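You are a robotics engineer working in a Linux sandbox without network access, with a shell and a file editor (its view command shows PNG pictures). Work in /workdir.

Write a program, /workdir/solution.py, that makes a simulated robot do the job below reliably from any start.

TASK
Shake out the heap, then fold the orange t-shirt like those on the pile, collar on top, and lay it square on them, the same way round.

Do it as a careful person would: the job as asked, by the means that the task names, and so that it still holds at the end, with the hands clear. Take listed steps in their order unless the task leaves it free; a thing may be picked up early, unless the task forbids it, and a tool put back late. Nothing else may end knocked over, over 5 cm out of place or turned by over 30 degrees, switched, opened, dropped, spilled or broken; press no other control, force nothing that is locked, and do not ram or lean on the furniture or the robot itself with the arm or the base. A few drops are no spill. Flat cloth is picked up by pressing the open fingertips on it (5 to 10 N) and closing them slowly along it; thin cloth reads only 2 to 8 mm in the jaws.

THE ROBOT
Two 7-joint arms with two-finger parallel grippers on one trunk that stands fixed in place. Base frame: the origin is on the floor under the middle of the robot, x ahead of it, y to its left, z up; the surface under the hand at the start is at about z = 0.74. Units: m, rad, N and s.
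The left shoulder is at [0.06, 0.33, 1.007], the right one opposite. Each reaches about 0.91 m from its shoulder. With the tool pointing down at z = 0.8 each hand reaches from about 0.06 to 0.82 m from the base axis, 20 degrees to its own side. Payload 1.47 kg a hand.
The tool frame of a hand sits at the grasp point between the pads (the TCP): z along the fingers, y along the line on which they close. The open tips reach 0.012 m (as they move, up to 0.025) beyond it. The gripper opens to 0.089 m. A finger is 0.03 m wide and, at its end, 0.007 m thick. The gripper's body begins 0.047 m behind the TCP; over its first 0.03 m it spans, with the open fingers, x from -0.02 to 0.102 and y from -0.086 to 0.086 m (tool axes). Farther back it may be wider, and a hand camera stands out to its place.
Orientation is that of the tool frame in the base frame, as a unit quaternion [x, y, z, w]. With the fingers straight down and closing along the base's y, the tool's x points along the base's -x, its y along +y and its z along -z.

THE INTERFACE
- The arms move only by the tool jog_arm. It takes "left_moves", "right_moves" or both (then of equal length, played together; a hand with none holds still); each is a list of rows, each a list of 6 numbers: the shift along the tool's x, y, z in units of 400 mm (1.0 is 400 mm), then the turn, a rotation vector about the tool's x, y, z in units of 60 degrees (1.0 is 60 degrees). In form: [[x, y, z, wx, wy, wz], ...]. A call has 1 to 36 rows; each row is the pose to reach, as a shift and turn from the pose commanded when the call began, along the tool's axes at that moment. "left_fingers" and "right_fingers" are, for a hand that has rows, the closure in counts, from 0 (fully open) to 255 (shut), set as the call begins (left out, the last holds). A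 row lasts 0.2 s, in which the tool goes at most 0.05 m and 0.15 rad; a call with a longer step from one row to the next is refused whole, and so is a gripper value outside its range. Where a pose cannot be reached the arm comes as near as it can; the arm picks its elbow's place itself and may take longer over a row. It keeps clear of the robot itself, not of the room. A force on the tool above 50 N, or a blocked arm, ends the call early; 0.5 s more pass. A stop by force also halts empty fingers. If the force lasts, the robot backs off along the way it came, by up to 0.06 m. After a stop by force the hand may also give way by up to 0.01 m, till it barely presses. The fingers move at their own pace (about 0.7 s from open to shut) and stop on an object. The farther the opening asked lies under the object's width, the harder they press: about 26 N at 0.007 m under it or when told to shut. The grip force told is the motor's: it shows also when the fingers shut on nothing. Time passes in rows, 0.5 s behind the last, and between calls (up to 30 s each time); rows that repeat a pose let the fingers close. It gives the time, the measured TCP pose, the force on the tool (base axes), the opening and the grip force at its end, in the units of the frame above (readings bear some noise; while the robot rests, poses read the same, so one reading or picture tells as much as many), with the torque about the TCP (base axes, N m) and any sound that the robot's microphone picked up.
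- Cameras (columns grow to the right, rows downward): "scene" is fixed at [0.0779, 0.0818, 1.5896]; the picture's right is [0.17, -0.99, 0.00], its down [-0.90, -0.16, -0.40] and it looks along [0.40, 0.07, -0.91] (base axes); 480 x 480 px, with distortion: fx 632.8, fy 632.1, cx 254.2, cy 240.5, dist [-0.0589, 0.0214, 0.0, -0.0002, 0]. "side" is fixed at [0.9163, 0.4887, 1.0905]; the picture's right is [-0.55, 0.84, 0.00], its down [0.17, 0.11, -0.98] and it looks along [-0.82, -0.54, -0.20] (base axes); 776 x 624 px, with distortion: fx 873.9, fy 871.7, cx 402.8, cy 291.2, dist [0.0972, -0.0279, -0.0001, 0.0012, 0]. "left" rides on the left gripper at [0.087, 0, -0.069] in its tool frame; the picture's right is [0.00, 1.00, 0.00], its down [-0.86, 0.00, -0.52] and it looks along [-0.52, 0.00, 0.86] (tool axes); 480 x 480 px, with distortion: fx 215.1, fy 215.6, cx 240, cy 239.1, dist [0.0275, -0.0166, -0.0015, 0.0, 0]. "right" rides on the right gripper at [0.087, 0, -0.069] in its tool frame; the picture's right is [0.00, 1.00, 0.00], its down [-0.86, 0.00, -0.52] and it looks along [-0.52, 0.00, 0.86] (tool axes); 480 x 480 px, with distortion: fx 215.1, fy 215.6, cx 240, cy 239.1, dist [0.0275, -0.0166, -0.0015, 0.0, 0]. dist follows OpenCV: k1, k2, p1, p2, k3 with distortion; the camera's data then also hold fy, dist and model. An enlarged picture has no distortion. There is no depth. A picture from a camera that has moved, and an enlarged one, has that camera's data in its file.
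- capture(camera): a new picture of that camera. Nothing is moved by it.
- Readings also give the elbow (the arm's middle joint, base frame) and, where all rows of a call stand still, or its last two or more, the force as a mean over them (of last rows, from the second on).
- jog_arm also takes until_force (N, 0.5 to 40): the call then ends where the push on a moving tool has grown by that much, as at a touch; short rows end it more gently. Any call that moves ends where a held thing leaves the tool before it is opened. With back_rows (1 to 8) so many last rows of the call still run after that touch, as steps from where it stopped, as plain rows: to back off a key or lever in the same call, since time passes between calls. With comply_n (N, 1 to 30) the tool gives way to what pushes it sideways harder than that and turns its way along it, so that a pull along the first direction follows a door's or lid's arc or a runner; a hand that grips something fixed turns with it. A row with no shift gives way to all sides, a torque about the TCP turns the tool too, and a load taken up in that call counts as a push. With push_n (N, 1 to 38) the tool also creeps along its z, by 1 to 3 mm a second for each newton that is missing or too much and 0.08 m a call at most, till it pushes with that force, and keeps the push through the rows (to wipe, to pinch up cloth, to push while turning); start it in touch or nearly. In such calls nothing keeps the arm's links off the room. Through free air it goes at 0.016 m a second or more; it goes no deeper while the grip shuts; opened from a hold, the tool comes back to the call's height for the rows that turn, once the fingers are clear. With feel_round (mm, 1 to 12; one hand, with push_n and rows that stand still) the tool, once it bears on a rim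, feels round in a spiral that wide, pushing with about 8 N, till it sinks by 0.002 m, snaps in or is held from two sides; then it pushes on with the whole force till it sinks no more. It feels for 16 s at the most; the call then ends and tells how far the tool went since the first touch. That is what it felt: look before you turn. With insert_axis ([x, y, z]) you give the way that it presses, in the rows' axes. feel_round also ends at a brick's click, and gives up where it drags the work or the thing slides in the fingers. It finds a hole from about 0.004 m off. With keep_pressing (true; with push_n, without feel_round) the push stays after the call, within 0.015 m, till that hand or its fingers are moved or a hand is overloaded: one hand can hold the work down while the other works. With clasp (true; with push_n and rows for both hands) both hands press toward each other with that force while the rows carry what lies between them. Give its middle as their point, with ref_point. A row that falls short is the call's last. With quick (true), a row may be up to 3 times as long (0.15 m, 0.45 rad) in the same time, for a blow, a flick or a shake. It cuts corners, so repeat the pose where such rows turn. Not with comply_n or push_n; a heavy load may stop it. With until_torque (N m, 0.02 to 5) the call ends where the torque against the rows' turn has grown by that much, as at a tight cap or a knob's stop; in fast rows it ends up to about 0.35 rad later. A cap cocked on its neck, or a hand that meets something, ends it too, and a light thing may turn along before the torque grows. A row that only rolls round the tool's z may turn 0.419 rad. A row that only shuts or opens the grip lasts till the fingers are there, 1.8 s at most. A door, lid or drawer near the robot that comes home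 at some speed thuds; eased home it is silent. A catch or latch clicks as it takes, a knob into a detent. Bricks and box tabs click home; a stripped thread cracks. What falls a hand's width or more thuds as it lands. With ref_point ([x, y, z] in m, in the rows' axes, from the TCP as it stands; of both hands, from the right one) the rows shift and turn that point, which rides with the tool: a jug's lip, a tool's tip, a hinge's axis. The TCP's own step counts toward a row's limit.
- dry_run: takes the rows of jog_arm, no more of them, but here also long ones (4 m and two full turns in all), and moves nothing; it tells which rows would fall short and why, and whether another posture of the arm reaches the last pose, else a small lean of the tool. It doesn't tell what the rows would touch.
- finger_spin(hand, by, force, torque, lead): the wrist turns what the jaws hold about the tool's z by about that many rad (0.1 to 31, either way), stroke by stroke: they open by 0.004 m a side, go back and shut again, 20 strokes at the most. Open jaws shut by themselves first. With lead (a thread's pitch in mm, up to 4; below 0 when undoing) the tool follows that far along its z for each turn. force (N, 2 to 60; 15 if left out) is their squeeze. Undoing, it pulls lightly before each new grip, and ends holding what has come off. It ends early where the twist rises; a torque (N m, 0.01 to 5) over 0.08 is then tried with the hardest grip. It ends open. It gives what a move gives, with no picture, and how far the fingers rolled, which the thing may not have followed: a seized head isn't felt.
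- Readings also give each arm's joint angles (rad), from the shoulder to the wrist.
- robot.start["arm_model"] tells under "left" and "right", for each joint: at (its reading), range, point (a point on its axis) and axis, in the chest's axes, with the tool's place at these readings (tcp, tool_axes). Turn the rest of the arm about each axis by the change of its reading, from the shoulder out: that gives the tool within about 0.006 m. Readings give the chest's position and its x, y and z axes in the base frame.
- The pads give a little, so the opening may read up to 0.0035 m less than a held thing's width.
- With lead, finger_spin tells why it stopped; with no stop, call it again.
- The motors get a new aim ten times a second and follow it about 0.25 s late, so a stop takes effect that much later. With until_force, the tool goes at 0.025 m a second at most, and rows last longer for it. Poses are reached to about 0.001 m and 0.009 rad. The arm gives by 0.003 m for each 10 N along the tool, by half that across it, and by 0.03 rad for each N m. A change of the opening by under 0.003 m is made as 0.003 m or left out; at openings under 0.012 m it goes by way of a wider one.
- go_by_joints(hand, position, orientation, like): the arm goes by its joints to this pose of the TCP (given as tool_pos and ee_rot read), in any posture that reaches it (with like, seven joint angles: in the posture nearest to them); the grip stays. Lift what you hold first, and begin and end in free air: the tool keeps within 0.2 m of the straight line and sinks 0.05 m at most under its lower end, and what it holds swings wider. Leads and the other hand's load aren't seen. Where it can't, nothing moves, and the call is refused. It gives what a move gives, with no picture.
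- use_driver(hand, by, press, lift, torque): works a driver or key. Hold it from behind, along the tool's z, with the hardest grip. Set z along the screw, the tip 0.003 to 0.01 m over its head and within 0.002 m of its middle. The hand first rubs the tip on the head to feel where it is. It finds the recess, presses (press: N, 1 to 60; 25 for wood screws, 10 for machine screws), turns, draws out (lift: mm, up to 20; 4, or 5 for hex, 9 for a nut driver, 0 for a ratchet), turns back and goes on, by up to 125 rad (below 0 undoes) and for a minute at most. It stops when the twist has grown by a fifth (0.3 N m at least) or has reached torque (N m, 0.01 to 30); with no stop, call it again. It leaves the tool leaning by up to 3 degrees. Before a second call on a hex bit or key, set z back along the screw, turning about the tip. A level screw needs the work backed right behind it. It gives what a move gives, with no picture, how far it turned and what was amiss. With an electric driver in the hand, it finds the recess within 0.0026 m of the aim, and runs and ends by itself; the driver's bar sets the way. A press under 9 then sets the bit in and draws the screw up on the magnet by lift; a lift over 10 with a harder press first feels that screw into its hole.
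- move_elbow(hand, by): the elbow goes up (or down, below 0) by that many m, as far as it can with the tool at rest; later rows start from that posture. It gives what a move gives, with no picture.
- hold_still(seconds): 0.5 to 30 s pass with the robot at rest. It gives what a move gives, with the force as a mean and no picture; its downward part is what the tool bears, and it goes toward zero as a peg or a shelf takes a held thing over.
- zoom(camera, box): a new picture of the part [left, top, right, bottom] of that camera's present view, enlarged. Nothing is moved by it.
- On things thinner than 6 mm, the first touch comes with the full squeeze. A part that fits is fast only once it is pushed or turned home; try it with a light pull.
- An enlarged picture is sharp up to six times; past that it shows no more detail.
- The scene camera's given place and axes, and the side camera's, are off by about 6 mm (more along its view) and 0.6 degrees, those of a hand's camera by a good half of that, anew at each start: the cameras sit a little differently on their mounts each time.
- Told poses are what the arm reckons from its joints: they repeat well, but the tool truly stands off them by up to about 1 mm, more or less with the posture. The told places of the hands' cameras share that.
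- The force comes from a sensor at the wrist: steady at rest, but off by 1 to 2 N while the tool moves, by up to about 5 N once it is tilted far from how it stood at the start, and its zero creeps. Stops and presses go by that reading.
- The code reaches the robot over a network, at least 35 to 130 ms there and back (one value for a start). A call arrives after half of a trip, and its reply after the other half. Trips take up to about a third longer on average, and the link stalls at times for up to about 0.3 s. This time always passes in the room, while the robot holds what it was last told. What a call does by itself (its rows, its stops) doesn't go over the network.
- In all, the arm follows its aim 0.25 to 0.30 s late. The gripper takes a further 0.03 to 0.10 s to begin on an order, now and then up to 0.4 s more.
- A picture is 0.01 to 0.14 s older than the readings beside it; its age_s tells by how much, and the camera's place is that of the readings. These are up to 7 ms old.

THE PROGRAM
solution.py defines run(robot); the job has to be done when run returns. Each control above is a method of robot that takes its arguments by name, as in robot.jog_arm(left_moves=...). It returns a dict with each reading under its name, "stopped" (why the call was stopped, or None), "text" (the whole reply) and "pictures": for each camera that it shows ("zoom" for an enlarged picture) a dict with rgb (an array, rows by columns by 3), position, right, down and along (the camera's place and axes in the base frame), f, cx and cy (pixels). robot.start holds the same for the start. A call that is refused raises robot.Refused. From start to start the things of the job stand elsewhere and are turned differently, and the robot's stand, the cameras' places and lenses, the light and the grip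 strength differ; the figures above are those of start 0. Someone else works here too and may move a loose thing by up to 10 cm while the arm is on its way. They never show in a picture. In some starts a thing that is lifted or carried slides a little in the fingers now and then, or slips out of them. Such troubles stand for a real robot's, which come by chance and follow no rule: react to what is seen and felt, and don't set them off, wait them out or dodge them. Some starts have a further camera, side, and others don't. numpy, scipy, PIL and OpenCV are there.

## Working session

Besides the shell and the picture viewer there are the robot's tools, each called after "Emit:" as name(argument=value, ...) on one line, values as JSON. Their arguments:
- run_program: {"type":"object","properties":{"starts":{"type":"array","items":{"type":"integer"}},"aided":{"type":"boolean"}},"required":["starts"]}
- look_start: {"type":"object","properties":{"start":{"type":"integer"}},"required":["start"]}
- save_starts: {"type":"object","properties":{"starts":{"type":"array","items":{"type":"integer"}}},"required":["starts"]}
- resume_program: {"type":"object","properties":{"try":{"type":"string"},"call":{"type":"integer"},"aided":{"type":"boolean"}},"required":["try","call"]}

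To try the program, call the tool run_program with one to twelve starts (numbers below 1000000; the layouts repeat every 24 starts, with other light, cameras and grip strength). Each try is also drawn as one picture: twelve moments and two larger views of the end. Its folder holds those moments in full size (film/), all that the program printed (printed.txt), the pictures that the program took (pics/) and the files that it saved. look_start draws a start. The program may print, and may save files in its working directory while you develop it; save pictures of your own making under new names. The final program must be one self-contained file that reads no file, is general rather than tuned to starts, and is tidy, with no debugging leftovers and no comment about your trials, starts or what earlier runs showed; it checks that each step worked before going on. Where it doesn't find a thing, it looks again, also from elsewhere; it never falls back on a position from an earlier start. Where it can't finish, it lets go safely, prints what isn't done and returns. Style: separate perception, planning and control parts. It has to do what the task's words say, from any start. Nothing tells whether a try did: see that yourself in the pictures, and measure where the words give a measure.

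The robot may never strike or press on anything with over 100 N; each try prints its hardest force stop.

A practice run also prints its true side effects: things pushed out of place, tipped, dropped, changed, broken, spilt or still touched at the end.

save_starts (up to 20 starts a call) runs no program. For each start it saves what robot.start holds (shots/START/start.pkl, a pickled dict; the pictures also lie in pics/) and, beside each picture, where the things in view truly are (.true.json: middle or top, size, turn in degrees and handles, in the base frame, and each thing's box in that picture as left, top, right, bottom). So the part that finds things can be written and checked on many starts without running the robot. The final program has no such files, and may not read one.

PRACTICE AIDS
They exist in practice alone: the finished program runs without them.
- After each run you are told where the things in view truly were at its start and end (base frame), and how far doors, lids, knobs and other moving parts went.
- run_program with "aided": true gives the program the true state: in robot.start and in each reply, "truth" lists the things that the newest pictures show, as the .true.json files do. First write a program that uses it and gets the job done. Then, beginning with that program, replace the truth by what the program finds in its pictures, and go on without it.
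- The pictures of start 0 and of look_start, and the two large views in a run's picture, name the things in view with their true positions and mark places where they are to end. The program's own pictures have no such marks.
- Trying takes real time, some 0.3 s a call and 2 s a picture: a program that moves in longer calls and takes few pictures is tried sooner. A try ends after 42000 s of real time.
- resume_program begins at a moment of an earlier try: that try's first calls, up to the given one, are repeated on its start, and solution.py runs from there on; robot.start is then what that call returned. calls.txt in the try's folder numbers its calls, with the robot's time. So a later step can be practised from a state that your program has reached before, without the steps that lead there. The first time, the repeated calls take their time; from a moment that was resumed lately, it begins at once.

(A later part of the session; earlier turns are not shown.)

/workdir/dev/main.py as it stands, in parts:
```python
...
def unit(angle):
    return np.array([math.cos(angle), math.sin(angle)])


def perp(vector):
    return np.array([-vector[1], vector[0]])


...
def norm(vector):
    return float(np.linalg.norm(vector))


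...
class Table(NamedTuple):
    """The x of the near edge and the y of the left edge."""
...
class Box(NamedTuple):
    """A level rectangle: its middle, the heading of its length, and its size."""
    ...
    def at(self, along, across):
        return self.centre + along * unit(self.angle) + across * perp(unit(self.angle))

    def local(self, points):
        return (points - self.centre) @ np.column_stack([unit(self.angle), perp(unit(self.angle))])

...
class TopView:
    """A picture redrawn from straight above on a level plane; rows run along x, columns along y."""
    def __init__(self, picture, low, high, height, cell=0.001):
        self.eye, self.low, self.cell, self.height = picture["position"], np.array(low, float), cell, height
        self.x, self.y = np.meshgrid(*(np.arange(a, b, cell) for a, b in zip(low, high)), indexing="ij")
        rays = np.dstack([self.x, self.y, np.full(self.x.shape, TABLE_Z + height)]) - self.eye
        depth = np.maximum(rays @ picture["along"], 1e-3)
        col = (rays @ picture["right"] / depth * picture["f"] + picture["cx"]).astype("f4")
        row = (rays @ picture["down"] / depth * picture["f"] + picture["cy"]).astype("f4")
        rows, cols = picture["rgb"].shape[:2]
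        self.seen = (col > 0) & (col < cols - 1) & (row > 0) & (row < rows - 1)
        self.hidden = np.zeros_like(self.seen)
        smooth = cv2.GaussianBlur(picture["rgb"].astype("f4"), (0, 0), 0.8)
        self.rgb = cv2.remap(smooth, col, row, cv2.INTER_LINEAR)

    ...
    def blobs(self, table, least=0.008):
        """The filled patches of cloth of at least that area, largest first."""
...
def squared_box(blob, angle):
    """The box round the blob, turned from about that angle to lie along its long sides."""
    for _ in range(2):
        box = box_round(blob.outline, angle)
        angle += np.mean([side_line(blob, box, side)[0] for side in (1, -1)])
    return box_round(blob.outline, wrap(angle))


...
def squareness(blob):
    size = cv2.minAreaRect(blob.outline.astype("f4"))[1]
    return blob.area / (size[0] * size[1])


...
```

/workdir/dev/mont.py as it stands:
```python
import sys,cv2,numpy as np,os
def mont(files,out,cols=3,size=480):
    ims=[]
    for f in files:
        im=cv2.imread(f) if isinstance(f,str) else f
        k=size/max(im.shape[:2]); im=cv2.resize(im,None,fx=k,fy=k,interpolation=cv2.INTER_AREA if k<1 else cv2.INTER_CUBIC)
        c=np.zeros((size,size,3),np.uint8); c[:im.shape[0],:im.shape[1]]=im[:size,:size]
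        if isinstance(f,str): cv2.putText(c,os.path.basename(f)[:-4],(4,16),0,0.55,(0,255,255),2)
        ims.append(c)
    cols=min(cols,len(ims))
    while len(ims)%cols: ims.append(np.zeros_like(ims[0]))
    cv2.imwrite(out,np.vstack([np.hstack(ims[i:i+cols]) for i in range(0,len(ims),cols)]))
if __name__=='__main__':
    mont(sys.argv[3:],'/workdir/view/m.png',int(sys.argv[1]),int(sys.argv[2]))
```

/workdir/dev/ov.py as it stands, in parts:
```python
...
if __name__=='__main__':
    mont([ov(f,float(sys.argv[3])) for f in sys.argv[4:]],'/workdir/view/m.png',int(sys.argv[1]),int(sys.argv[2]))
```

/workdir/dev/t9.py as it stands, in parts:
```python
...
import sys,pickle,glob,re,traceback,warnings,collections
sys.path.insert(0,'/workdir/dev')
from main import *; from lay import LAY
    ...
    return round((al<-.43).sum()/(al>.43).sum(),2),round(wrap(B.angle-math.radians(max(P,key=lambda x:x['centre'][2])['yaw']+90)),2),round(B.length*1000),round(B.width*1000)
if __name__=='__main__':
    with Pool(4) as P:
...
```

View /workdir/runs/023_start240/film.png

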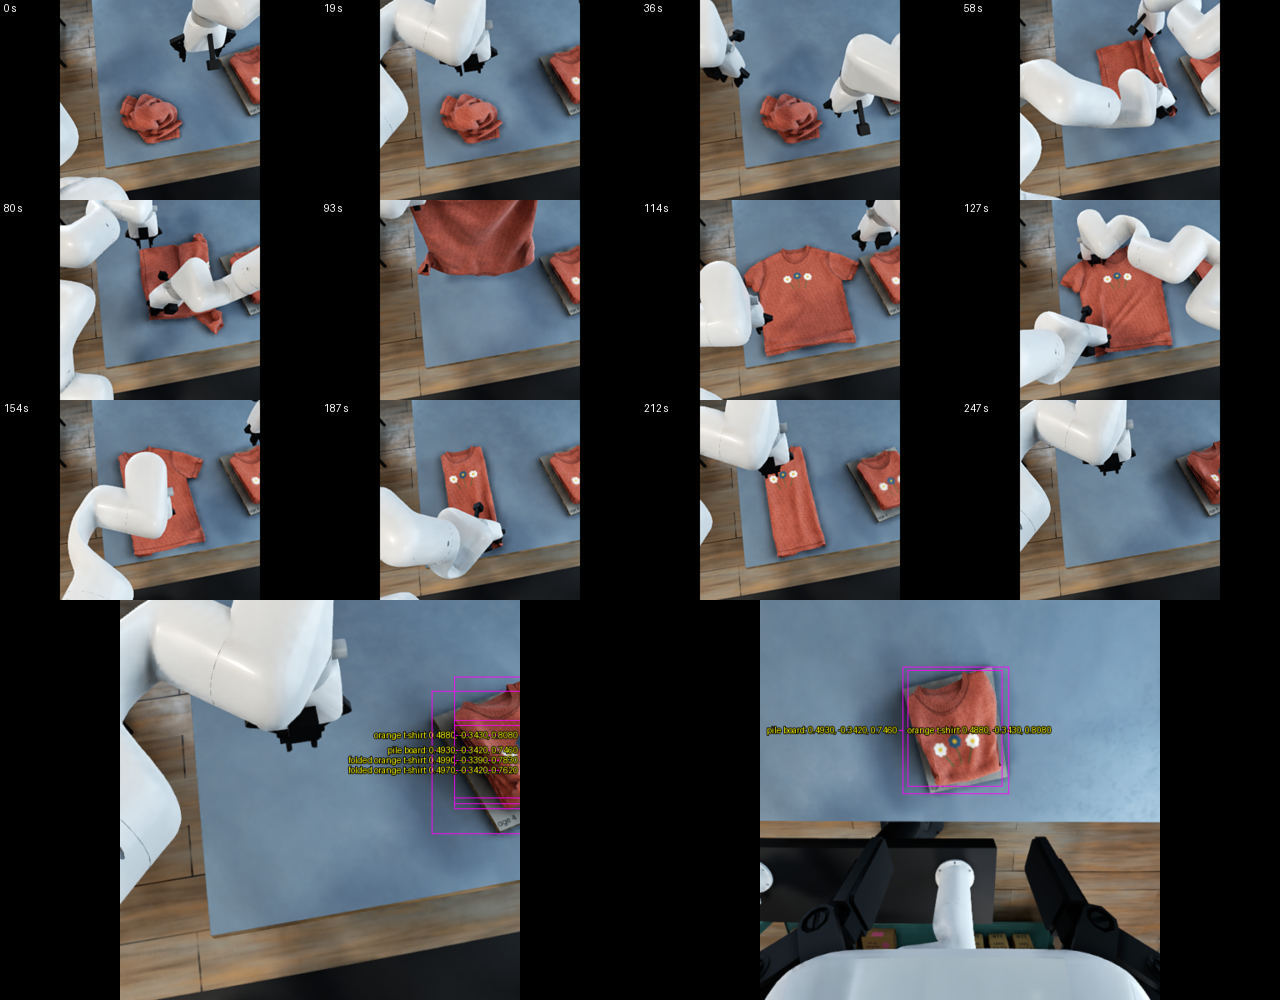

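```bash
cd /workdir && cat > dev/truth023.py <<'EOF'
# start: (kind of reference, x, y, turn), neck xy, shirt middle
T={240:(('top',.499,-.339,-77),(.591,-.310)),243:(('top',.505,-.516,-101),(.601,-.544)),244:(('low',.413,-.529,-74),(.509,-.5)),
247:(('top',.439,-.413,-97),(.538,-.417)),248:(('top',.533,-.464,-71),(.631,-.438)),250:(('top',.564,-.478,-72),(.657,-.445)),
253:(('top',.551,-.481,-113),(.651,-.52)),254:(('top',.513,-.454,-106),(.613,-.462)),257:(('low',.49,-.577,-96),(.588,-.581)),
258:(('top',.529,-.522,-70),(.622,-.49)),261:(('board',.588,-.621,-88),(.691,-.608)),263:(('board',.559,-.467,-83),(.663,-.452))}
EOF
cat > dev/judge.py <<'EOF'
"""python3 dev/judge.py RUN: final bundle against the true pile, mm; view/m.png"""
import sys,glob,json,importlib
sys.path.insert(0,'/workdir/dev')
from main import *; from lay import LAY; from mont import mont
I=lambda v:(np.array(v)*1000).round().astype(int).tolist()
def load(f):
    j=json.load(open(f[:-4]+'.json')); p={k:(np.array(v) if isinstance(v,list) else v) for k,v in j.items()}
    p['rgb']=cv2.imread(f)[...,::-1].copy(); return p
def top(ref):
    k,x,y,t=ref; B=Box(np.array([x,y]),math.radians(t+90),.229,.189)
    if k=='low': return B._replace(centre=B.at(.003,.0025),angle=B.angle+.025)
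    if k=='board': return B._replace(centre=B.at(.0055,.002),angle=B.angle+.01)
    return B
if __name__=='__main__':
    run=sys.argv[1]; T=importlib.import_module('truth'+run).T; ims=[]
    for n,(ref,neck) in T.items():
        d=f'/workdir/runs/{run}_start{n}'; L=LAY[n%24]; tb=Table(L['near'],L['left']); B=top(ref); c=B.centre
        p=load(sorted(glob.glob(d+'/pics/*_zoom.png'))[-1])
        b=min(TopView(p,c-.33,c+.33,.068).blobs(tb),key=lambda b:norm(b.centre-c)); loc=B.local(b.outline); a,s=loc.T
        sq=squared_box(b,B.angle)
        e=[[int(1000*f(s[abs(a-x)<.003])) if (abs(a-x)<.003).any() else 0 for x in (-.09,-.03,.03,.07)] for f in (np.max,np.min)]
        print(n,'size',I(np.ptp(loc,axis=0)),'ends',I([a.min(),a.max()]),'sides',I([s.max(),s.min()]),'L',e[0],'R',e[1],'neck',I(B.local(np.array(neck))),'turn',round(math.degrees(sq.angle-B.angle),1),'fill',round(squareness(b),2))
        g=np.mgrid[.16:-.16:-.0008,.16:-.16:-.0008]; W=c+g[0][...,None]*unit(B.angle)+g[1][...,None]*perp(unit(B.angle))
        r=np.dstack([W,np.full(W.shape[:2],.74+.068)])-p['position']; z=r@p['along']
        im=cv2.remap(p['rgb'],(r@p['right']/z*p['f']+p['cx']).astype('f4'),(r@p['down']/z*p['f']+p['cy']).astype('f4'),cv2.INTER_CUBIC)[...,::-1].copy()
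        q=lambda v:int((.16-v)/.0008)
        cv2.rectangle(im,(q(.0945),q(.1145)),(q(-.0945),q(-.1145)),(0,255,0),1); cv2.putText(im,str(n),(4,22),0,.8,(0,255,255),2); ims.append(im)
    mont(ims,'/workdir/view/m.png',4,400)
EOF
python3 dev/judge.py 023
```

```text
240 size [225, 192] ends [-120, 105] sides [98, -94] L [81, 88, 97, 96] R [-79, -82, -92, -87] neck [96, 8] turn 1.2 fill 0.86
243 size [227, 193] ends [-113, 114] sides [90, -103] L [80, 83, 88, 87] R [-82, -89, -94, -102] neck [100, -9] turn -1.7 fill 0.86
244 size [231, 190] ends [-114, 117] sides [91, -99] L [81, 84, 88, 90] R [-87, -88, -97, -97] neck [97, -4] turn -1.3 fill 0.88
247 size [237, 197] ends [-118, 119] sides [103, -94] L [84, 91, 99, 102] R [-79, -86, -91, -94] neck [99, 8] turn 0.8 fill 0.86
248 size [229, 196] ends [-107, 122] sides [96, -100] L [79, 82, 89, 92] R [-81, -87, -90, -98] neck [101, -7] turn 0.4 fill 0.85
250 size [232, 187] ends [-122, 109] sides [101, -85] L [83, 90, 98, 96] R [-77, -81, -83, -83] neck [99, 3] turn 2.7 fill 0.87
253 size [230, 177] ends [-115, 115] sides [91, -87] L [81, 85, 89, 90] R [-78, -81, -85, -84] neck [107, 3] turn 0.5 fill 0.9
254 size [234, 191] ends [-117, 118] sides [104, -87] L [79, 92, 103, 103] R [-81, -83, -85, -87] neck [98, 20] turn 3.9 fill 0.86
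257 size [231, 189] ends [-118, 113] sides [91, -98] L [83, 88, 90, 88] R [-84, -90, -97, -96] neck [95, 1] turn -1.8 fill 0.89
258 size [229, 190] ends [-120, 109] sides [97, -94] L [79, 89, 94, 96] R [-81, -81, -93, -90] neck [98, -2] turn 0.4 fill 0.88
261 size [227, 203] ends [-114, 113] sides [95, -108] L [83, 88, 91, 94] R [-86, -94, -106, -105] neck [98, 6] turn -2.8 fill 0.85
263 size [235, 185] ends [-111, 124] sides [95, -91] L [80, 84, 91, 94] R [-83, -84, -88, -90] neck [100, -1] turn 1.5 fill 0.88
```

View /workdir/view/m.png

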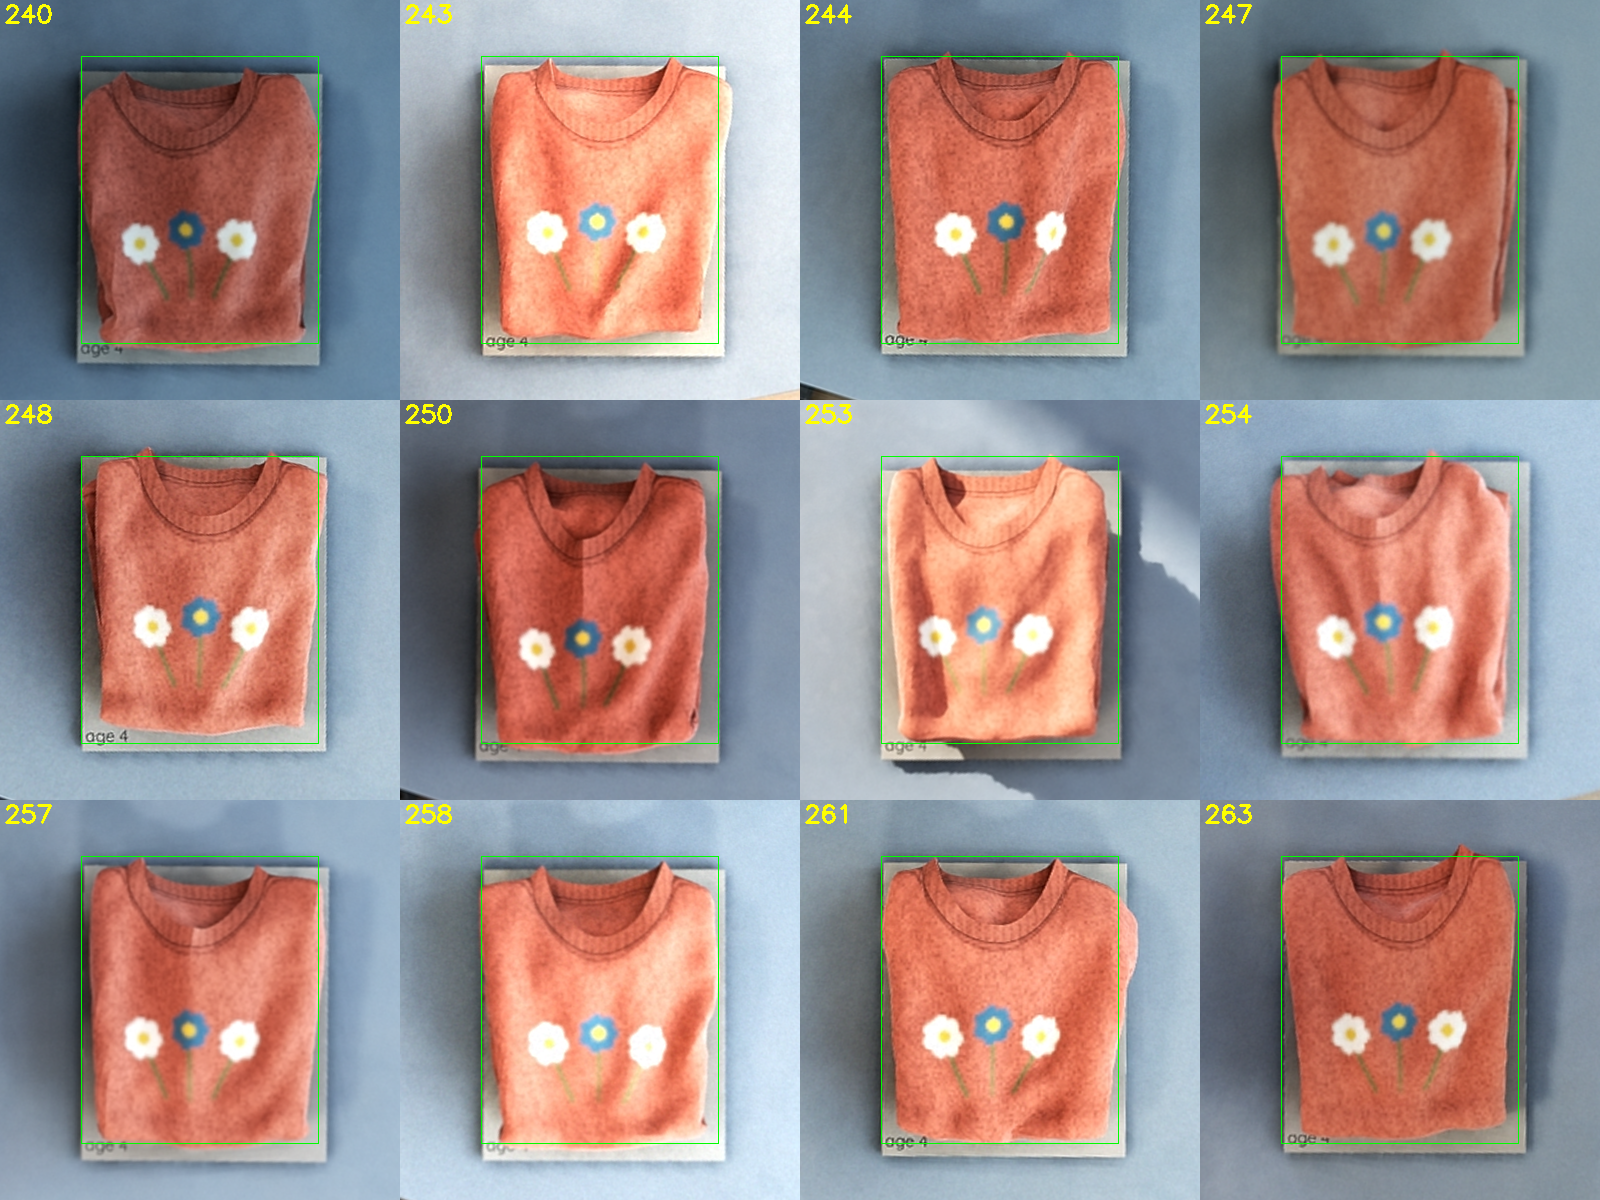

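```bash
cd /workdir; ls runs/022_start*/sideview_* | wc -l; python3 dev/mont.py 4 400 $(ls runs/022_start*/sideview_left.jpg | head -12)
```

```text
24
```

View /workdir/view/m.png

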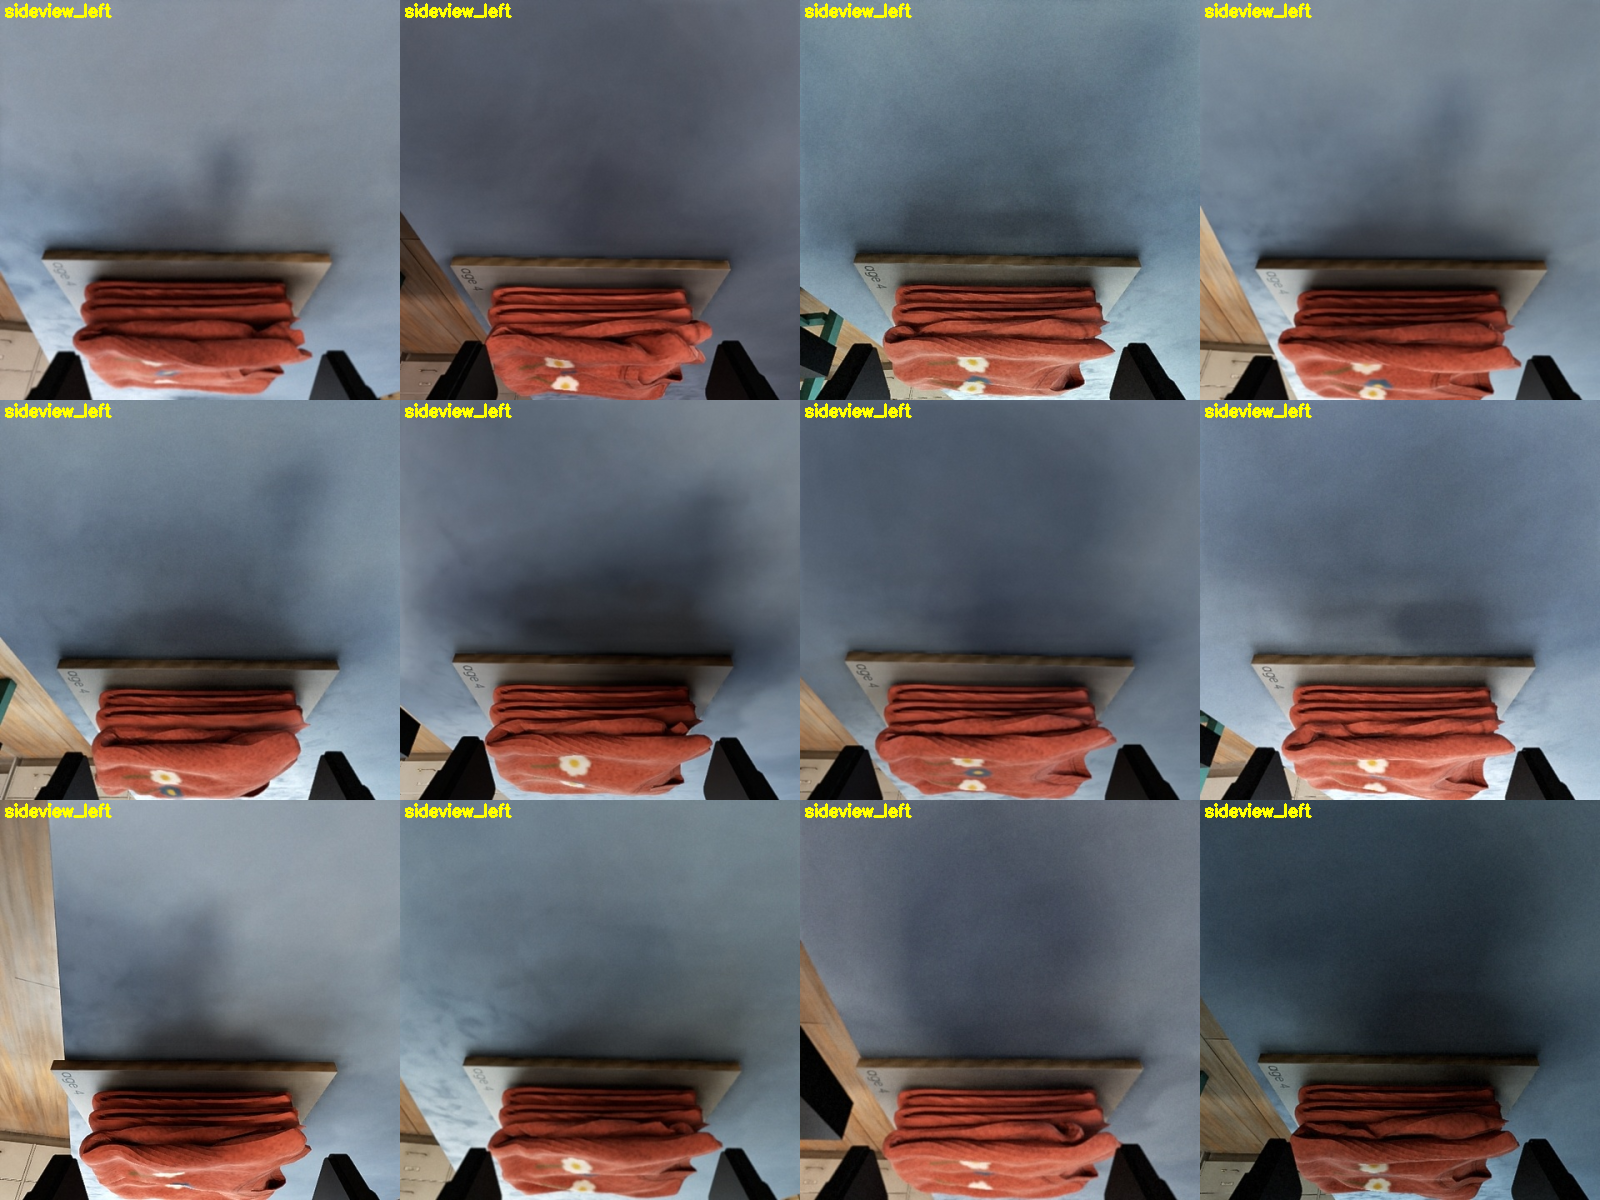

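Emit:
run_program(starts=[48001,48002,48005,48006,48009,48011,48012,48015,48016,48019,48020,48022], aided=false)

```text
start 48001: the program ran to its end; ended at 256 s after 106 calls; force stops 0; side effects: none; picture: runs/024_start48001/film.png
truly, at the start (base frame, m): orange t-shirt middle [0.583, -0.126, 0.772], its own corners (two of the hem, then the upper outer ends) [[0.59, -0.205, 0.741], [0.579, -0.133, 0.741], [0.68, -0.074, 0.741], [0.507, -0.184, 0.741]], the middle of its top edge [0.603, -0.042, 0.745], 20% lying open; folded orange t-shirt middle [0.701, -0.485, 0.783], turned -84.0 degrees; folded orange t-shirt middle [0.699, -0.488, 0.762], turned -85.0 degrees
truly, at the end (base frame, m): orange t-shirt middle [0.68, -0.474, 0.81], its own corners (two of the hem, then the upper outer ends) [[0.771, -0.414, 0.801], [0.759, -0.491, 0.807], [0.734, -0.489, 0.81], [0.714, -0.464, 0.816]], the middle of its top edge [0.791, -0.446, 0.796], 30% lying open; folded orange t-shirt middle [0.695, -0.469, 0.783], turned -81.0 degrees; folded orange t-shirt middle [0.693, -0.473, 0.762], turned -82.0 degrees; pile board middle [0.69, -0.472, 0.746], turned -82.0 degrees
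The shirt lies folded on the pile.

start 48002: the program ran to its end; ended at 241 s after 109 calls; force stops 0; side effects: none; picture: runs/024_start48002/film.png
truly, at the start (base frame, m): orange t-shirt middle [0.481, -0.057, 0.772], its own corners (two of the hem, then the upper outer ends) [[0.48, -0.137, 0.741], [0.477, -0.064, 0.741], [0.583, -0.015, 0.741], [0.4, -0.107, 0.741]], the middle of its top edge [0.509, 0.025, 0.745], 21% lying open
truly, at the end (base frame, m): orange t-shirt middle [0.547, -0.477, 0.809], its own corners (two of the hem, then the upper outer ends) [[0.636, -0.495, 0.816], [0.596, -0.553, 0.808], [0.603, -0.471, 0.811], [0.57, -0.533, 0.802]], the middle of its top edge [0.645, -0.527, 0.795], 26% lying open; folded orange t-shirt middle [0.554, -0.483, 0.783], turned -118.0 degrees; pile board middle [0.547, -0.482, 0.746], turned -118.0 degrees
The shirt lies folded on the pile.

start 48005: the program ran to its end; ended at 244 s after 107 calls; force stops 0; side effects: none; picture: runs/024_start48005/film.png
truly, at the start (base frame, m): orange t-shirt middle [0.634, 0.09, 0.772], its own corners (two of the hem, then the upper outer ends) [[0.654, 0.013, 0.741], [0.632, 0.083, 0.741], [0.722, 0.157, 0.741], [0.569, 0.022, 0.741]], the middle of its top edge [0.641, 0.177, 0.745], 21% lying open
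truly, at the end (base frame, m): orange t-shirt middle [0.614, -0.434, 0.81], its own corners (two of the hem, then the upper outer ends) [[0.704, -0.386, 0.806], [0.682, -0.457, 0.811], [0.658, -0.461, 0.813], [0.639, -0.419, 0.801]], the middle of its top edge [0.723, -0.412, 0.795], 26% lying open; folded orange t-shirt middle [0.625, -0.434, 0.783], turned -80.0 degrees; folded orange t-shirt middle [0.622, -0.438, 0.762], turned -81.0 degrees; pile board middle [0.619, -0.437, 0.746], turned -80.0 degrees
The shirt lies folded on the pile.

start 48006: the program ran to its end; ended at 256 s after 112 calls; force stops 0; side effects: none; picture: runs/024_start48006/film.png
truly, at the start (base frame, m): orange t-shirt middle [0.545, -0.043, 0.772], its own corners (two of the hem, then the upper outer ends) [[0.521, -0.118, 0.741], [0.54, -0.048, 0.741], [0.655, -0.033, 0.741], [0.454, -0.066, 0.741]], the middle of its top edge [0.597, 0.027, 0.745], 20% lying open
truly, at the end (base frame, m): orange t-shirt middle [0.561, -0.486, 0.808], its own corners (two of the hem, then the upper outer ends) [[0.663, -0.459, 0.795], [0.644, -0.544, 0.803], [0.633, -0.494, 0.813], [0.576, -0.478, 0.806]], the middle of its top edge [0.673, -0.472, 0.795], 28% lying open; folded orange t-shirt middle [0.575, -0.484, 0.783], turned -92.0 degrees; folded orange t-shirt middle [0.573, -0.487, 0.762], turned -93.0 degrees; pile board middle [0.57, -0.486, 0.746], turned -92.0 degrees
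The shirt lies folded on the pile.

start 48009: the program ran to its end; ended at 235 s after 109 calls; force stops 0; side effects: none; picture: runs/024_start48009/film.png
truly, at the start (base frame, m): orange t-shirt middle [0.424, 0.05, 0.772], its own corners (two of the hem, then the upper outer ends) [[0.441, -0.028, 0.741], [0.422, 0.042, 0.741], [0.514, 0.113, 0.741], [0.357, -0.016, 0.741]], the middle of its top edge [0.434, 0.136, 0.745], 21% lying open; folded orange t-shirt middle [0.495, -0.485, 0.783], turned -93.0 degrees; folded orange t-shirt middle [0.492, -0.488, 0.762], turned -94.0 degrees
truly, at the end (base frame, m): orange t-shirt middle [0.484, -0.477, 0.807], its own corners (two of the hem, then the upper outer ends) [[0.587, -0.446, 0.798], [0.568, -0.507, 0.808], [0.53, -0.44, 0.807], [0.498, -0.488, 0.807]], the middle of its top edge [0.592, -0.473, 0.796], 27% lying open; folded orange t-shirt middle [0.497, -0.478, 0.783], turned -91.0 degrees; pile board middle [0.491, -0.48, 0.746], turned -91.0 degrees
The shirt lies folded on the pile.

start 48011: the program ran to its end; ended at 246 s after 109 calls; force stops 0; side effects: none; picture: runs/024_start48011/film.png
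truly, at the start (base frame, m): orange t-shirt middle [0.598, 0.012, 0.772], its own corners (two of the hem, then the upper outer ends) [[0.6, -0.067, 0.741], [0.594, 0.005, 0.741], [0.698, 0.059, 0.741], [0.519, -0.04, 0.741]], the middle of its top edge [0.623, 0.095, 0.745], 20% lying open
truly, at the end (base frame, m): orange t-shirt middle [0.635, -0.465, 0.809], its own corners (two of the hem, then the upper outer ends) [[0.73, -0.465, 0.803], [0.7, -0.554, 0.807], [0.686, -0.486, 0.815], [0.662, -0.477, 0.806]], the middle of its top edge [0.742, -0.499, 0.795], 28% lying open; folded orange t-shirt middle [0.646, -0.468, 0.783], turned -106.0 degrees; folded orange t-shirt middle [0.643, -0.47, 0.762], turned -107.0 degrees; pile board middle [0.64, -0.469, 0.746], turned -106.0 degrees
The shirt lies folded on the pile.

start 48012: the program ran to its end; ended at 242 s after 108 calls; force stops 0; side effects: none; picture: runs/024_start48012/film.png
truly, at the start (base frame, m): orange t-shirt middle [0.547, -0.048, 0.772], its own corners (two of the hem, then the upper outer ends) [[0.539, -0.127, 0.741], [0.543, -0.054, 0.741], [0.652, -0.015, 0.741], [0.463, -0.09, 0.741]], the middle of its top edge [0.583, 0.031, 0.745], 20% lying open; folded orange t-shirt middle [0.524, -0.505, 0.783], turned -117.0 degrees; folded orange t-shirt middle [0.521, -0.507, 0.762], turned -118.0 degrees; pile board middle [0.518, -0.505, 0.746], turned -118.0 degrees
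truly, at the end (base frame, m): orange t-shirt middle [0.515, -0.488, 0.81], its own corners (two of the hem, then the upper outer ends) [[0.617, -0.502, 0.803], [0.593, -0.561, 0.802], [0.55, -0.457, 0.815], [0.51, -0.54, 0.807]], the middle of its top edge [0.612, -0.534, 0.798], 25% lying open; folded orange t-shirt middle [0.525, -0.495, 0.783], turned -117.0 degrees; folded orange t-shirt middle [0.522, -0.496, 0.762], turned -118.0 degrees; pile board middle [0.519, -0.494, 0.746], turned -117.0 degrees
The shirt lies folded on the pile.

start 48015: the program ran to its end; ended at 249 s after 106 calls; force stops 0; side effects: none; picture: runs/024_start48015/film.png
truly, at the start (base frame, m): orange t-shirt middle [0.617, 0.073, 0.772], its own corners (two of the hem, then the upper outer ends) [[0.647, -0.001, 0.741], [0.616, 0.065, 0.741], [0.695, 0.151, 0.741], [0.562, -0.004, 0.741]], the middle of its top edge [0.612, 0.159, 0.745], 21% lying open
truly, at the end (base frame, m): orange t-shirt middle [0.614, -0.448, 0.81], its own corners (two of the hem, then the upper outer ends) [[0.691, -0.385, 0.812], [0.71, -0.429, 0.81], [0.637, -0.397, 0.827], [0.661, -0.436, 0.804]], the middle of its top edge [0.714, -0.394, 0.8], 26% lying open; folded orange t-shirt middle [0.622, -0.445, 0.783], turned -63.0 degrees; folded orange t-shirt middle [0.621, -0.449, 0.762], turned -64.0 degrees; pile board middle [0.618, -0.45, 0.746], turned -63.0 degrees
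The shirt lies folded on the pile.

start 48016: the program ran to its end; ended at 229 s after 108 calls; force stops 0; side effects: none; picture: runs/024_start48016/film.png
truly, at the start (base frame, m): orange t-shirt middle [0.475, 0.053, 0.772], its own corners (two of the hem, then the upper outer ends) [[0.483, -0.026, 0.741], [0.471, 0.046, 0.741], [0.571, 0.106, 0.741], [0.4, -0.006, 0.741]], the middle of its top edge [0.494, 0.137, 0.745], 21% lying open; folded orange t-shirt middle [0.497, -0.404, 0.783], turned -75.0 degrees; folded orange t-shirt middle [0.496, -0.408, 0.762], turned -76.0 degrees; pile board middle [0.493, -0.408, 0.746], turned -76.0 degrees
truly, at the end (base frame, m): orange t-shirt middle [0.488, -0.395, 0.809], its own corners (two of the hem, then the upper outer ends) [[0.585, -0.341, 0.804], [0.586, -0.4, 0.803], [0.512, -0.337, 0.807], [0.519, -0.412, 0.812]], the middle of its top edge [0.59, -0.359, 0.801], 25% lying open; folded orange t-shirt middle [0.497, -0.393, 0.783], turned -73.0 degrees; folded orange t-shirt middle [0.495, -0.397, 0.762], turned -74.0 degrees; pile board middle [0.492, -0.397, 0.746], turned -74.0 degrees
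The shirt lies folded on the pile.

start 48019: the program ran to its end; ended at 277 s after 122 calls; force stops 0; side effects: none; picture: runs/024_start48019/film.png
truly, at the start (base frame, m): orange t-shirt middle [0.601, 0.385, 0.772], its own corners (two of the hem, then the upper outer ends) [[0.622, 0.308, 0.741], [0.599, 0.378, 0.741], [0.688, 0.453, 0.741], [0.537, 0.316, 0.741]], the middle of its top edge [0.607, 0.472, 0.745], 20% lying open; folded orange t-shirt middle [0.622, -0.086, 0.783], turned -74.0 degrees; folded orange t-shirt middle [0.62, -0.09, 0.762], turned -75.0 degrees; pile board middle [0.617, -0.09, 0.746], turned -75.0 degrees
truly, at the end (base frame, m): orange t-shirt middle [0.614, -0.089, 0.809], its own corners (two of the hem, then the upper outer ends) [[0.696, -0.004, 0.802], [0.714, -0.105, 0.804], [0.679, -0.058, 0.811], [0.645, -0.097, 0.804]], the middle of its top edge [0.714, -0.047, 0.797], 26% lying open; folded orange t-shirt middle [0.618, -0.085, 0.783], turned -73.0 degrees; folded orange t-shirt middle [0.616, -0.089, 0.762], turned -74.0 degrees; pile board middle [0.613, -0.089, 0.746], turned -74.0 degrees
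The shirt lies folded on the pile.

start 48020: the program ran to its end; ended at 249 s after 110 calls; force stops 0; side effects: none; picture: runs/024_start48020/film.png
truly, at the start (base frame, m): orange t-shirt middle [0.396, -0.129, 0.772], its own corners (two of the hem, then the upper outer ends) [[0.385, -0.208, 0.741], [0.392, -0.135, 0.741], [0.503, -0.1, 0.741], [0.31, -0.168, 0.741]], the middle of its top edge [0.435, -0.052, 0.745], 20% lying open; folded orange t-shirt middle [0.435, -0.588, 0.783], turned -74.0 degrees
truly, at the end (base frame, m): orange t-shirt middle [0.415, -0.576, 0.808], its own corners (two of the hem, then the upper outer ends) [[0.493, -0.504, 0.798], [0.5, -0.591, 0.81], [0.438, -0.521, 0.813], [0.444, -0.598, 0.804]], the middle of its top edge [0.522, -0.535, 0.795], 27% lying open; folded orange t-shirt middle [0.432, -0.582, 0.783], turned -72.0 degrees; pile board middle [0.428, -0.586, 0.746], turned -73.0 degrees
The shirt lies folded on the pile.

start 48022: the program ran to its end; ended at 247 s after 108 calls; force stops 0; side effects: none; picture: runs/024_start48022/film.png
truly, at the start (base frame, m): orange t-shirt middle [0.623, -0.131, 0.772], its own corners (two of the hem, then the upper outer ends) [[0.62, -0.21, 0.741], [0.619, -0.137, 0.741], [0.726, -0.092, 0.741], [0.541, -0.178, 0.741]], the middle of its top edge [0.654, -0.05, 0.745], 20% lying open; folded orange t-shirt middle [0.63, -0.511, 0.783], turned -98.0 degrees; folded orange t-shirt middle [0.627, -0.514, 0.762], turned -100.0 degrees; pile board middle [0.624, -0.513, 0.746], turned -99.0 degrees
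truly, at the end (base frame, m): orange t-shirt middle [0.614, -0.51, 0.809], its own corners (two of the hem, then the upper outer ends) [[0.722, -0.493, 0.803], [0.708, -0.591, 0.802], [0.652, -0.499, 0.817], [0.654, -0.52, 0.798]], the middle of its top edge [0.727, -0.519, 0.802], 26% lying open; folded orange t-shirt middle [0.627, -0.507, 0.783], turned -97.0 degrees; folded orange t-shirt middle [0.623, -0.51, 0.762], turned -99.0 degrees; pile board middle [0.621, -0.508, 0.746], turned -98.0 degrees
The shirt lies folded on the pile.
```

```bash
cd /workdir; cat > dev/truth024.py <<'EOF'
T={48001:(('top',.695,-.469,-81),(.791,-.446)),48002:(('top',.554,-.483,-118),(.645,-.527)),48005:(('top',.625,-.434,-80),(.723,-.412)),
48006:(('top',.575,-.484,-92),(.673,-.472)),48009:(('top',.497,-.478,-91),(.592,-.473)),48011:(('top',.646,-.468,-106),(.742,-.499)),
48012:(('top',.525,-.495,-117),(.612,-.534)),48015:(('top',.622,-.445,-63),(.714,-.394)),48016:(('top',.497,-.393,-73),(.59,-.359)),
48019:(('top',.618,-.085,-73),(.714,-.047)),48020:(('top',.432,-.582,-72),(.522,-.535)),48022:(('top',.627,-.507,-97),(.727,-.519))}
EOF
python3 dev/judge.py 024
```

```text
48001 size [231, 214] ends [-117, 114] sides [105, -109] L [93, 95, 104, 105] R [-95, -102, -108, -106] neck [98, 8] turn 1.4 fill 0.88
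48002 size [224, 190] ends [-119, 106] sides [101, -89] L [85, 90, 98, 99] R [-79, -81, -85, -87] neck [101, 4] turn 1.1 fill 0.87
48005 size [228, 179] ends [-117, 111] sides [94, -86] L [82, 88, 93, 87] R [-81, -84, -85, -85] neck [100, 5] turn 0.8 fill 0.9
48006 size [227, 201] ends [-118, 109] sides [102, -99] L [94, 100, 101, 100] R [-74, -84, -92, -95] neck [98, 15] turn -4.2 fill 0.86
48009 size [227, 190] ends [-117, 110] sides [101, -89] L [86, 91, 99, 100] R [-77, -83, -88, -88] neck [95, 7] turn 0.7 fill 0.89
48011 size [235, 207] ends [-120, 115] sides [98, -110] L [87, 92, 96, 97] R [-88, -97, -107, -104] neck [101, -3] turn -2.0 fill 0.86
48012 size [234, 182] ends [-123, 111] sides [95, -87] L [79, 88, 94, 94] R [-83, -85, -86, -87] neck [95, 5] turn 2.4 fill 0.88
48015 size [230, 186] ends [-118, 113] sides [92, -94] L [79, 86, 91, 91] R [-81, -87, -91, -94] neck [105, 4] turn -0.3 fill 0.89
48016 size [224, 183] ends [-115, 110] sides [92, -91] L [79, 85, 89, 90] R [-81, -83, -88, -89] neck [99, 5] turn 0.7 fill 0.89
48019 size [223, 195] ends [-113, 110] sides [94, -101] L [80, 86, 92, 92] R [-83, -86, -99, -98] neck [103, 8] turn -2.0 fill 0.86
48020 size [233, 189] ends [-120, 113] sides [106, -82] L [93, 98, 104, 104] R [-76, -80, -82, -82] neck [100, 17] turn 1.8 fill 0.89
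48022 size [227, 190] ends [-115, 111] sides [83, -107] L [77, 82, 81, 82] R [-85, -97, -105, -105] neck [101, 0] turn -4.6 fill 0.87
```

View /workdir/view/m.png

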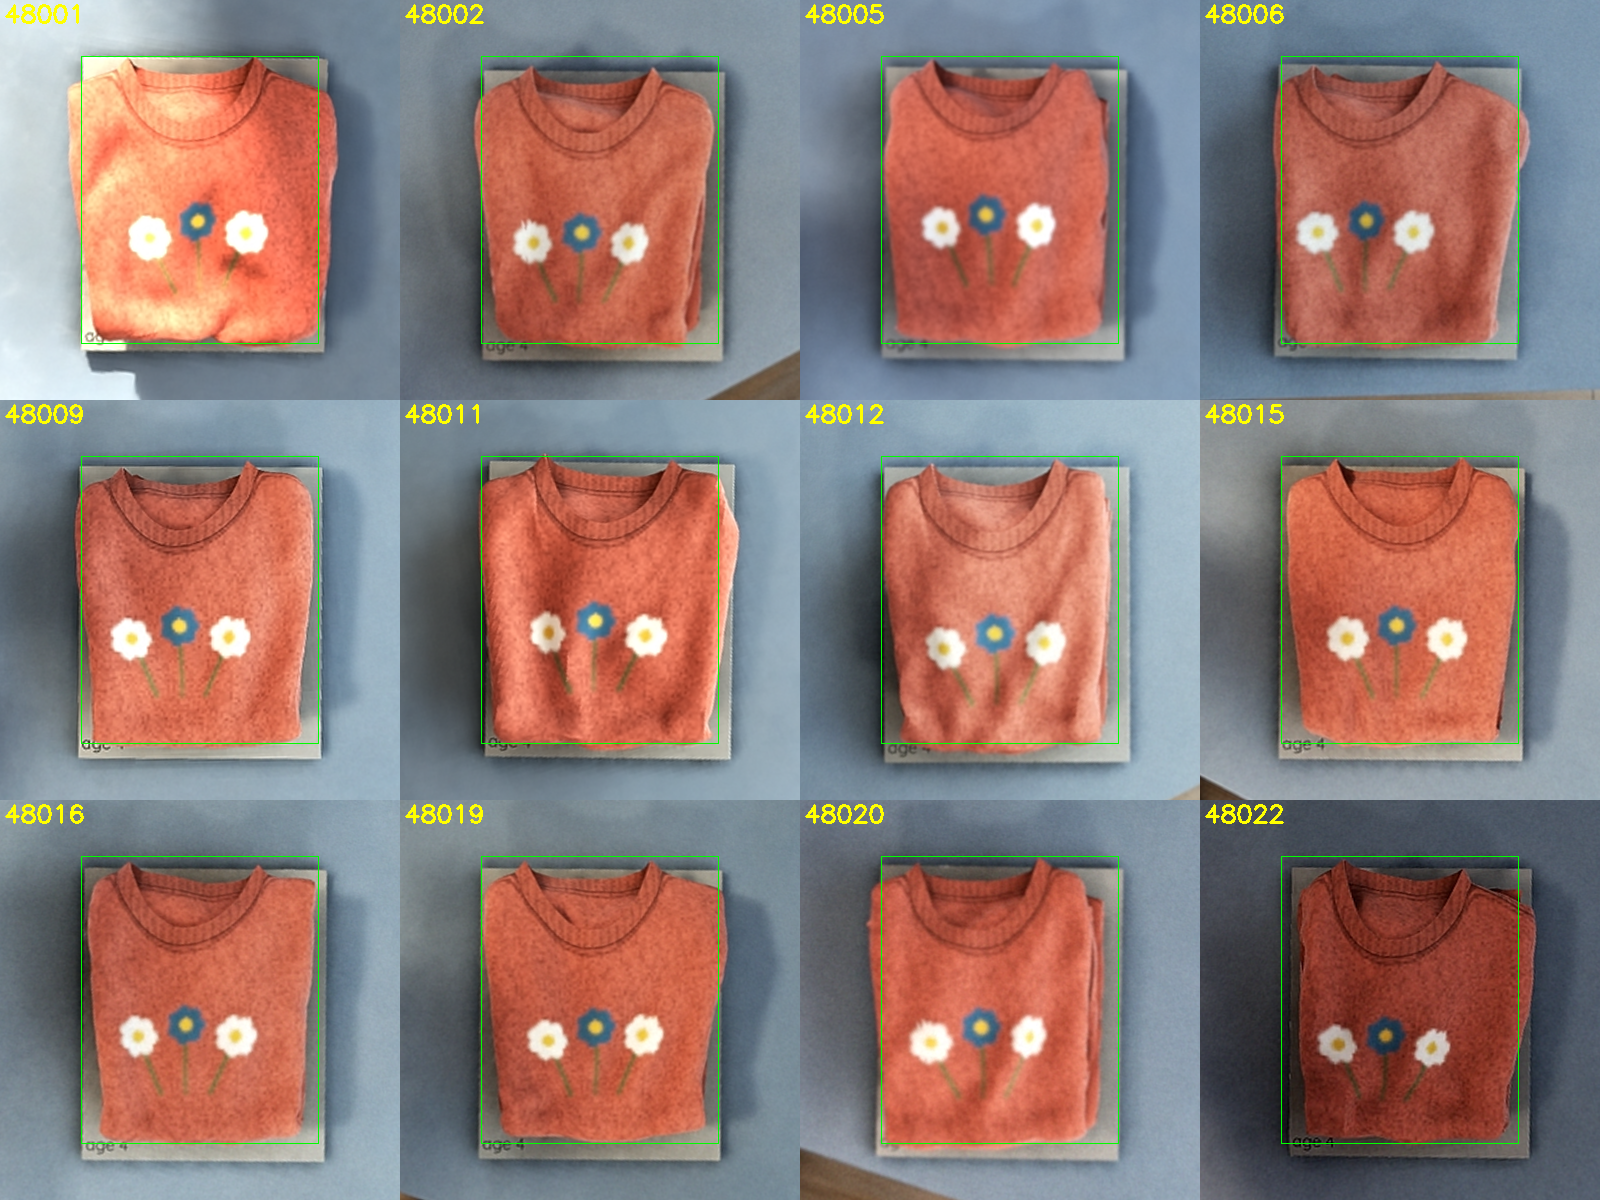

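```bash
cd /workdir; for d in runs/024_start48001 runs/024_start48011 runs/024_start48019; do ls $d/pics | grep zoom.png | tr '\n' ' '; echo; done; cat dev/lay.py | head -30 | cut -c1-220; cat runs/024_start48001/pics/*_zoom.json | head -c 700
```

```text
004_zoom.png 005_zoom.png 012_zoom.png 014_zoom.png 017_zoom.png 020_zoom.png 035_zoom.png 037_zoom.png 060_zoom.png 063_zoom.png 085_zoom.png 088_zoom.png 107_zoom.png 109_zoom.png 115_zoom.png 118_zoom.png 129_zoom.png 135_zoom.png 
004_zoom.png 005_zoom.png 012_zoom.png 014_zoom.png 017_zoom.png 020_zoom.png 035_zoom.png 037_zoom.png 059_zoom.png 062_zoom.png 082_zoom.png 084_zoom.png 108_zoom.png 112_zoom.png 118_zoom.png 121_zoom.png 132_zoom.png 138_zoom.png 
004_zoom.png 005_zoom.png 010_zoom.png 013_zoom.png 015_zoom.png 018_zoom.png 025_zoom.png 036_zoom.png 038_zoom.png 041_zoom.png 056_zoom.png 058_zoom.png 080_zoom.png 082_zoom.png 103_zoom.png 105_zoom.png 124_zoom.png 128_zoom.png 133_zoom.png 136_zoom.png 148_zoom.png 153_zoom.png 
LAY={0:{'near':0.26,'left':0.27,'pile':[0.497,-0.347],'pyaw':0.192,'s2':[0.482,0.158],'s3':[0.329,0.023],'c':[0.394,0.091]},1:{'near':0.45,'left':0.06,'pile':[0.67,-0.54],'pyaw':0.0,'s2':[0.68,-0.074],'s3':[0.507,-0.184]
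{"position": [0.4794, 0.2514, 1.3037], "right": [0.0012, -1.0, 0.0046], "down": [-0.9661, 0.0, 0.2583], "along": [-0.2583, -0.0048, -0.9661], "f": 202.6, "cx": 239.9, "cy": 236.2, "age_s": 0.087}{"position": [0.4786, -0.3292, 1.3034], "right": [0.0007, -1.0, 0.0045], "down": [-0.9654, 0.0006, 0.2607], "along": [-0.2607, -0.0045, -0.9654], "f": 202.6, "cx": 239.9, "cy": 236.2, "age_s": 0.092}{"position": [0.6916, -0.4444, 1.2413], "right": [-0.9721, -0.0371, -0.2315], "down": [-0.0915, 0.969, 0.2291], "along": [0.2158, 0.2439, -0.9455], "f": 344.9, "cx": 239.9, "cy": 381.6, "age_s": 0.093}{"position": [0.6724, -0.4879, 1.2437], "right": [0.0012, -1.0, 0.0023], "down": [-0.9666, -0.0006, 0.256
```

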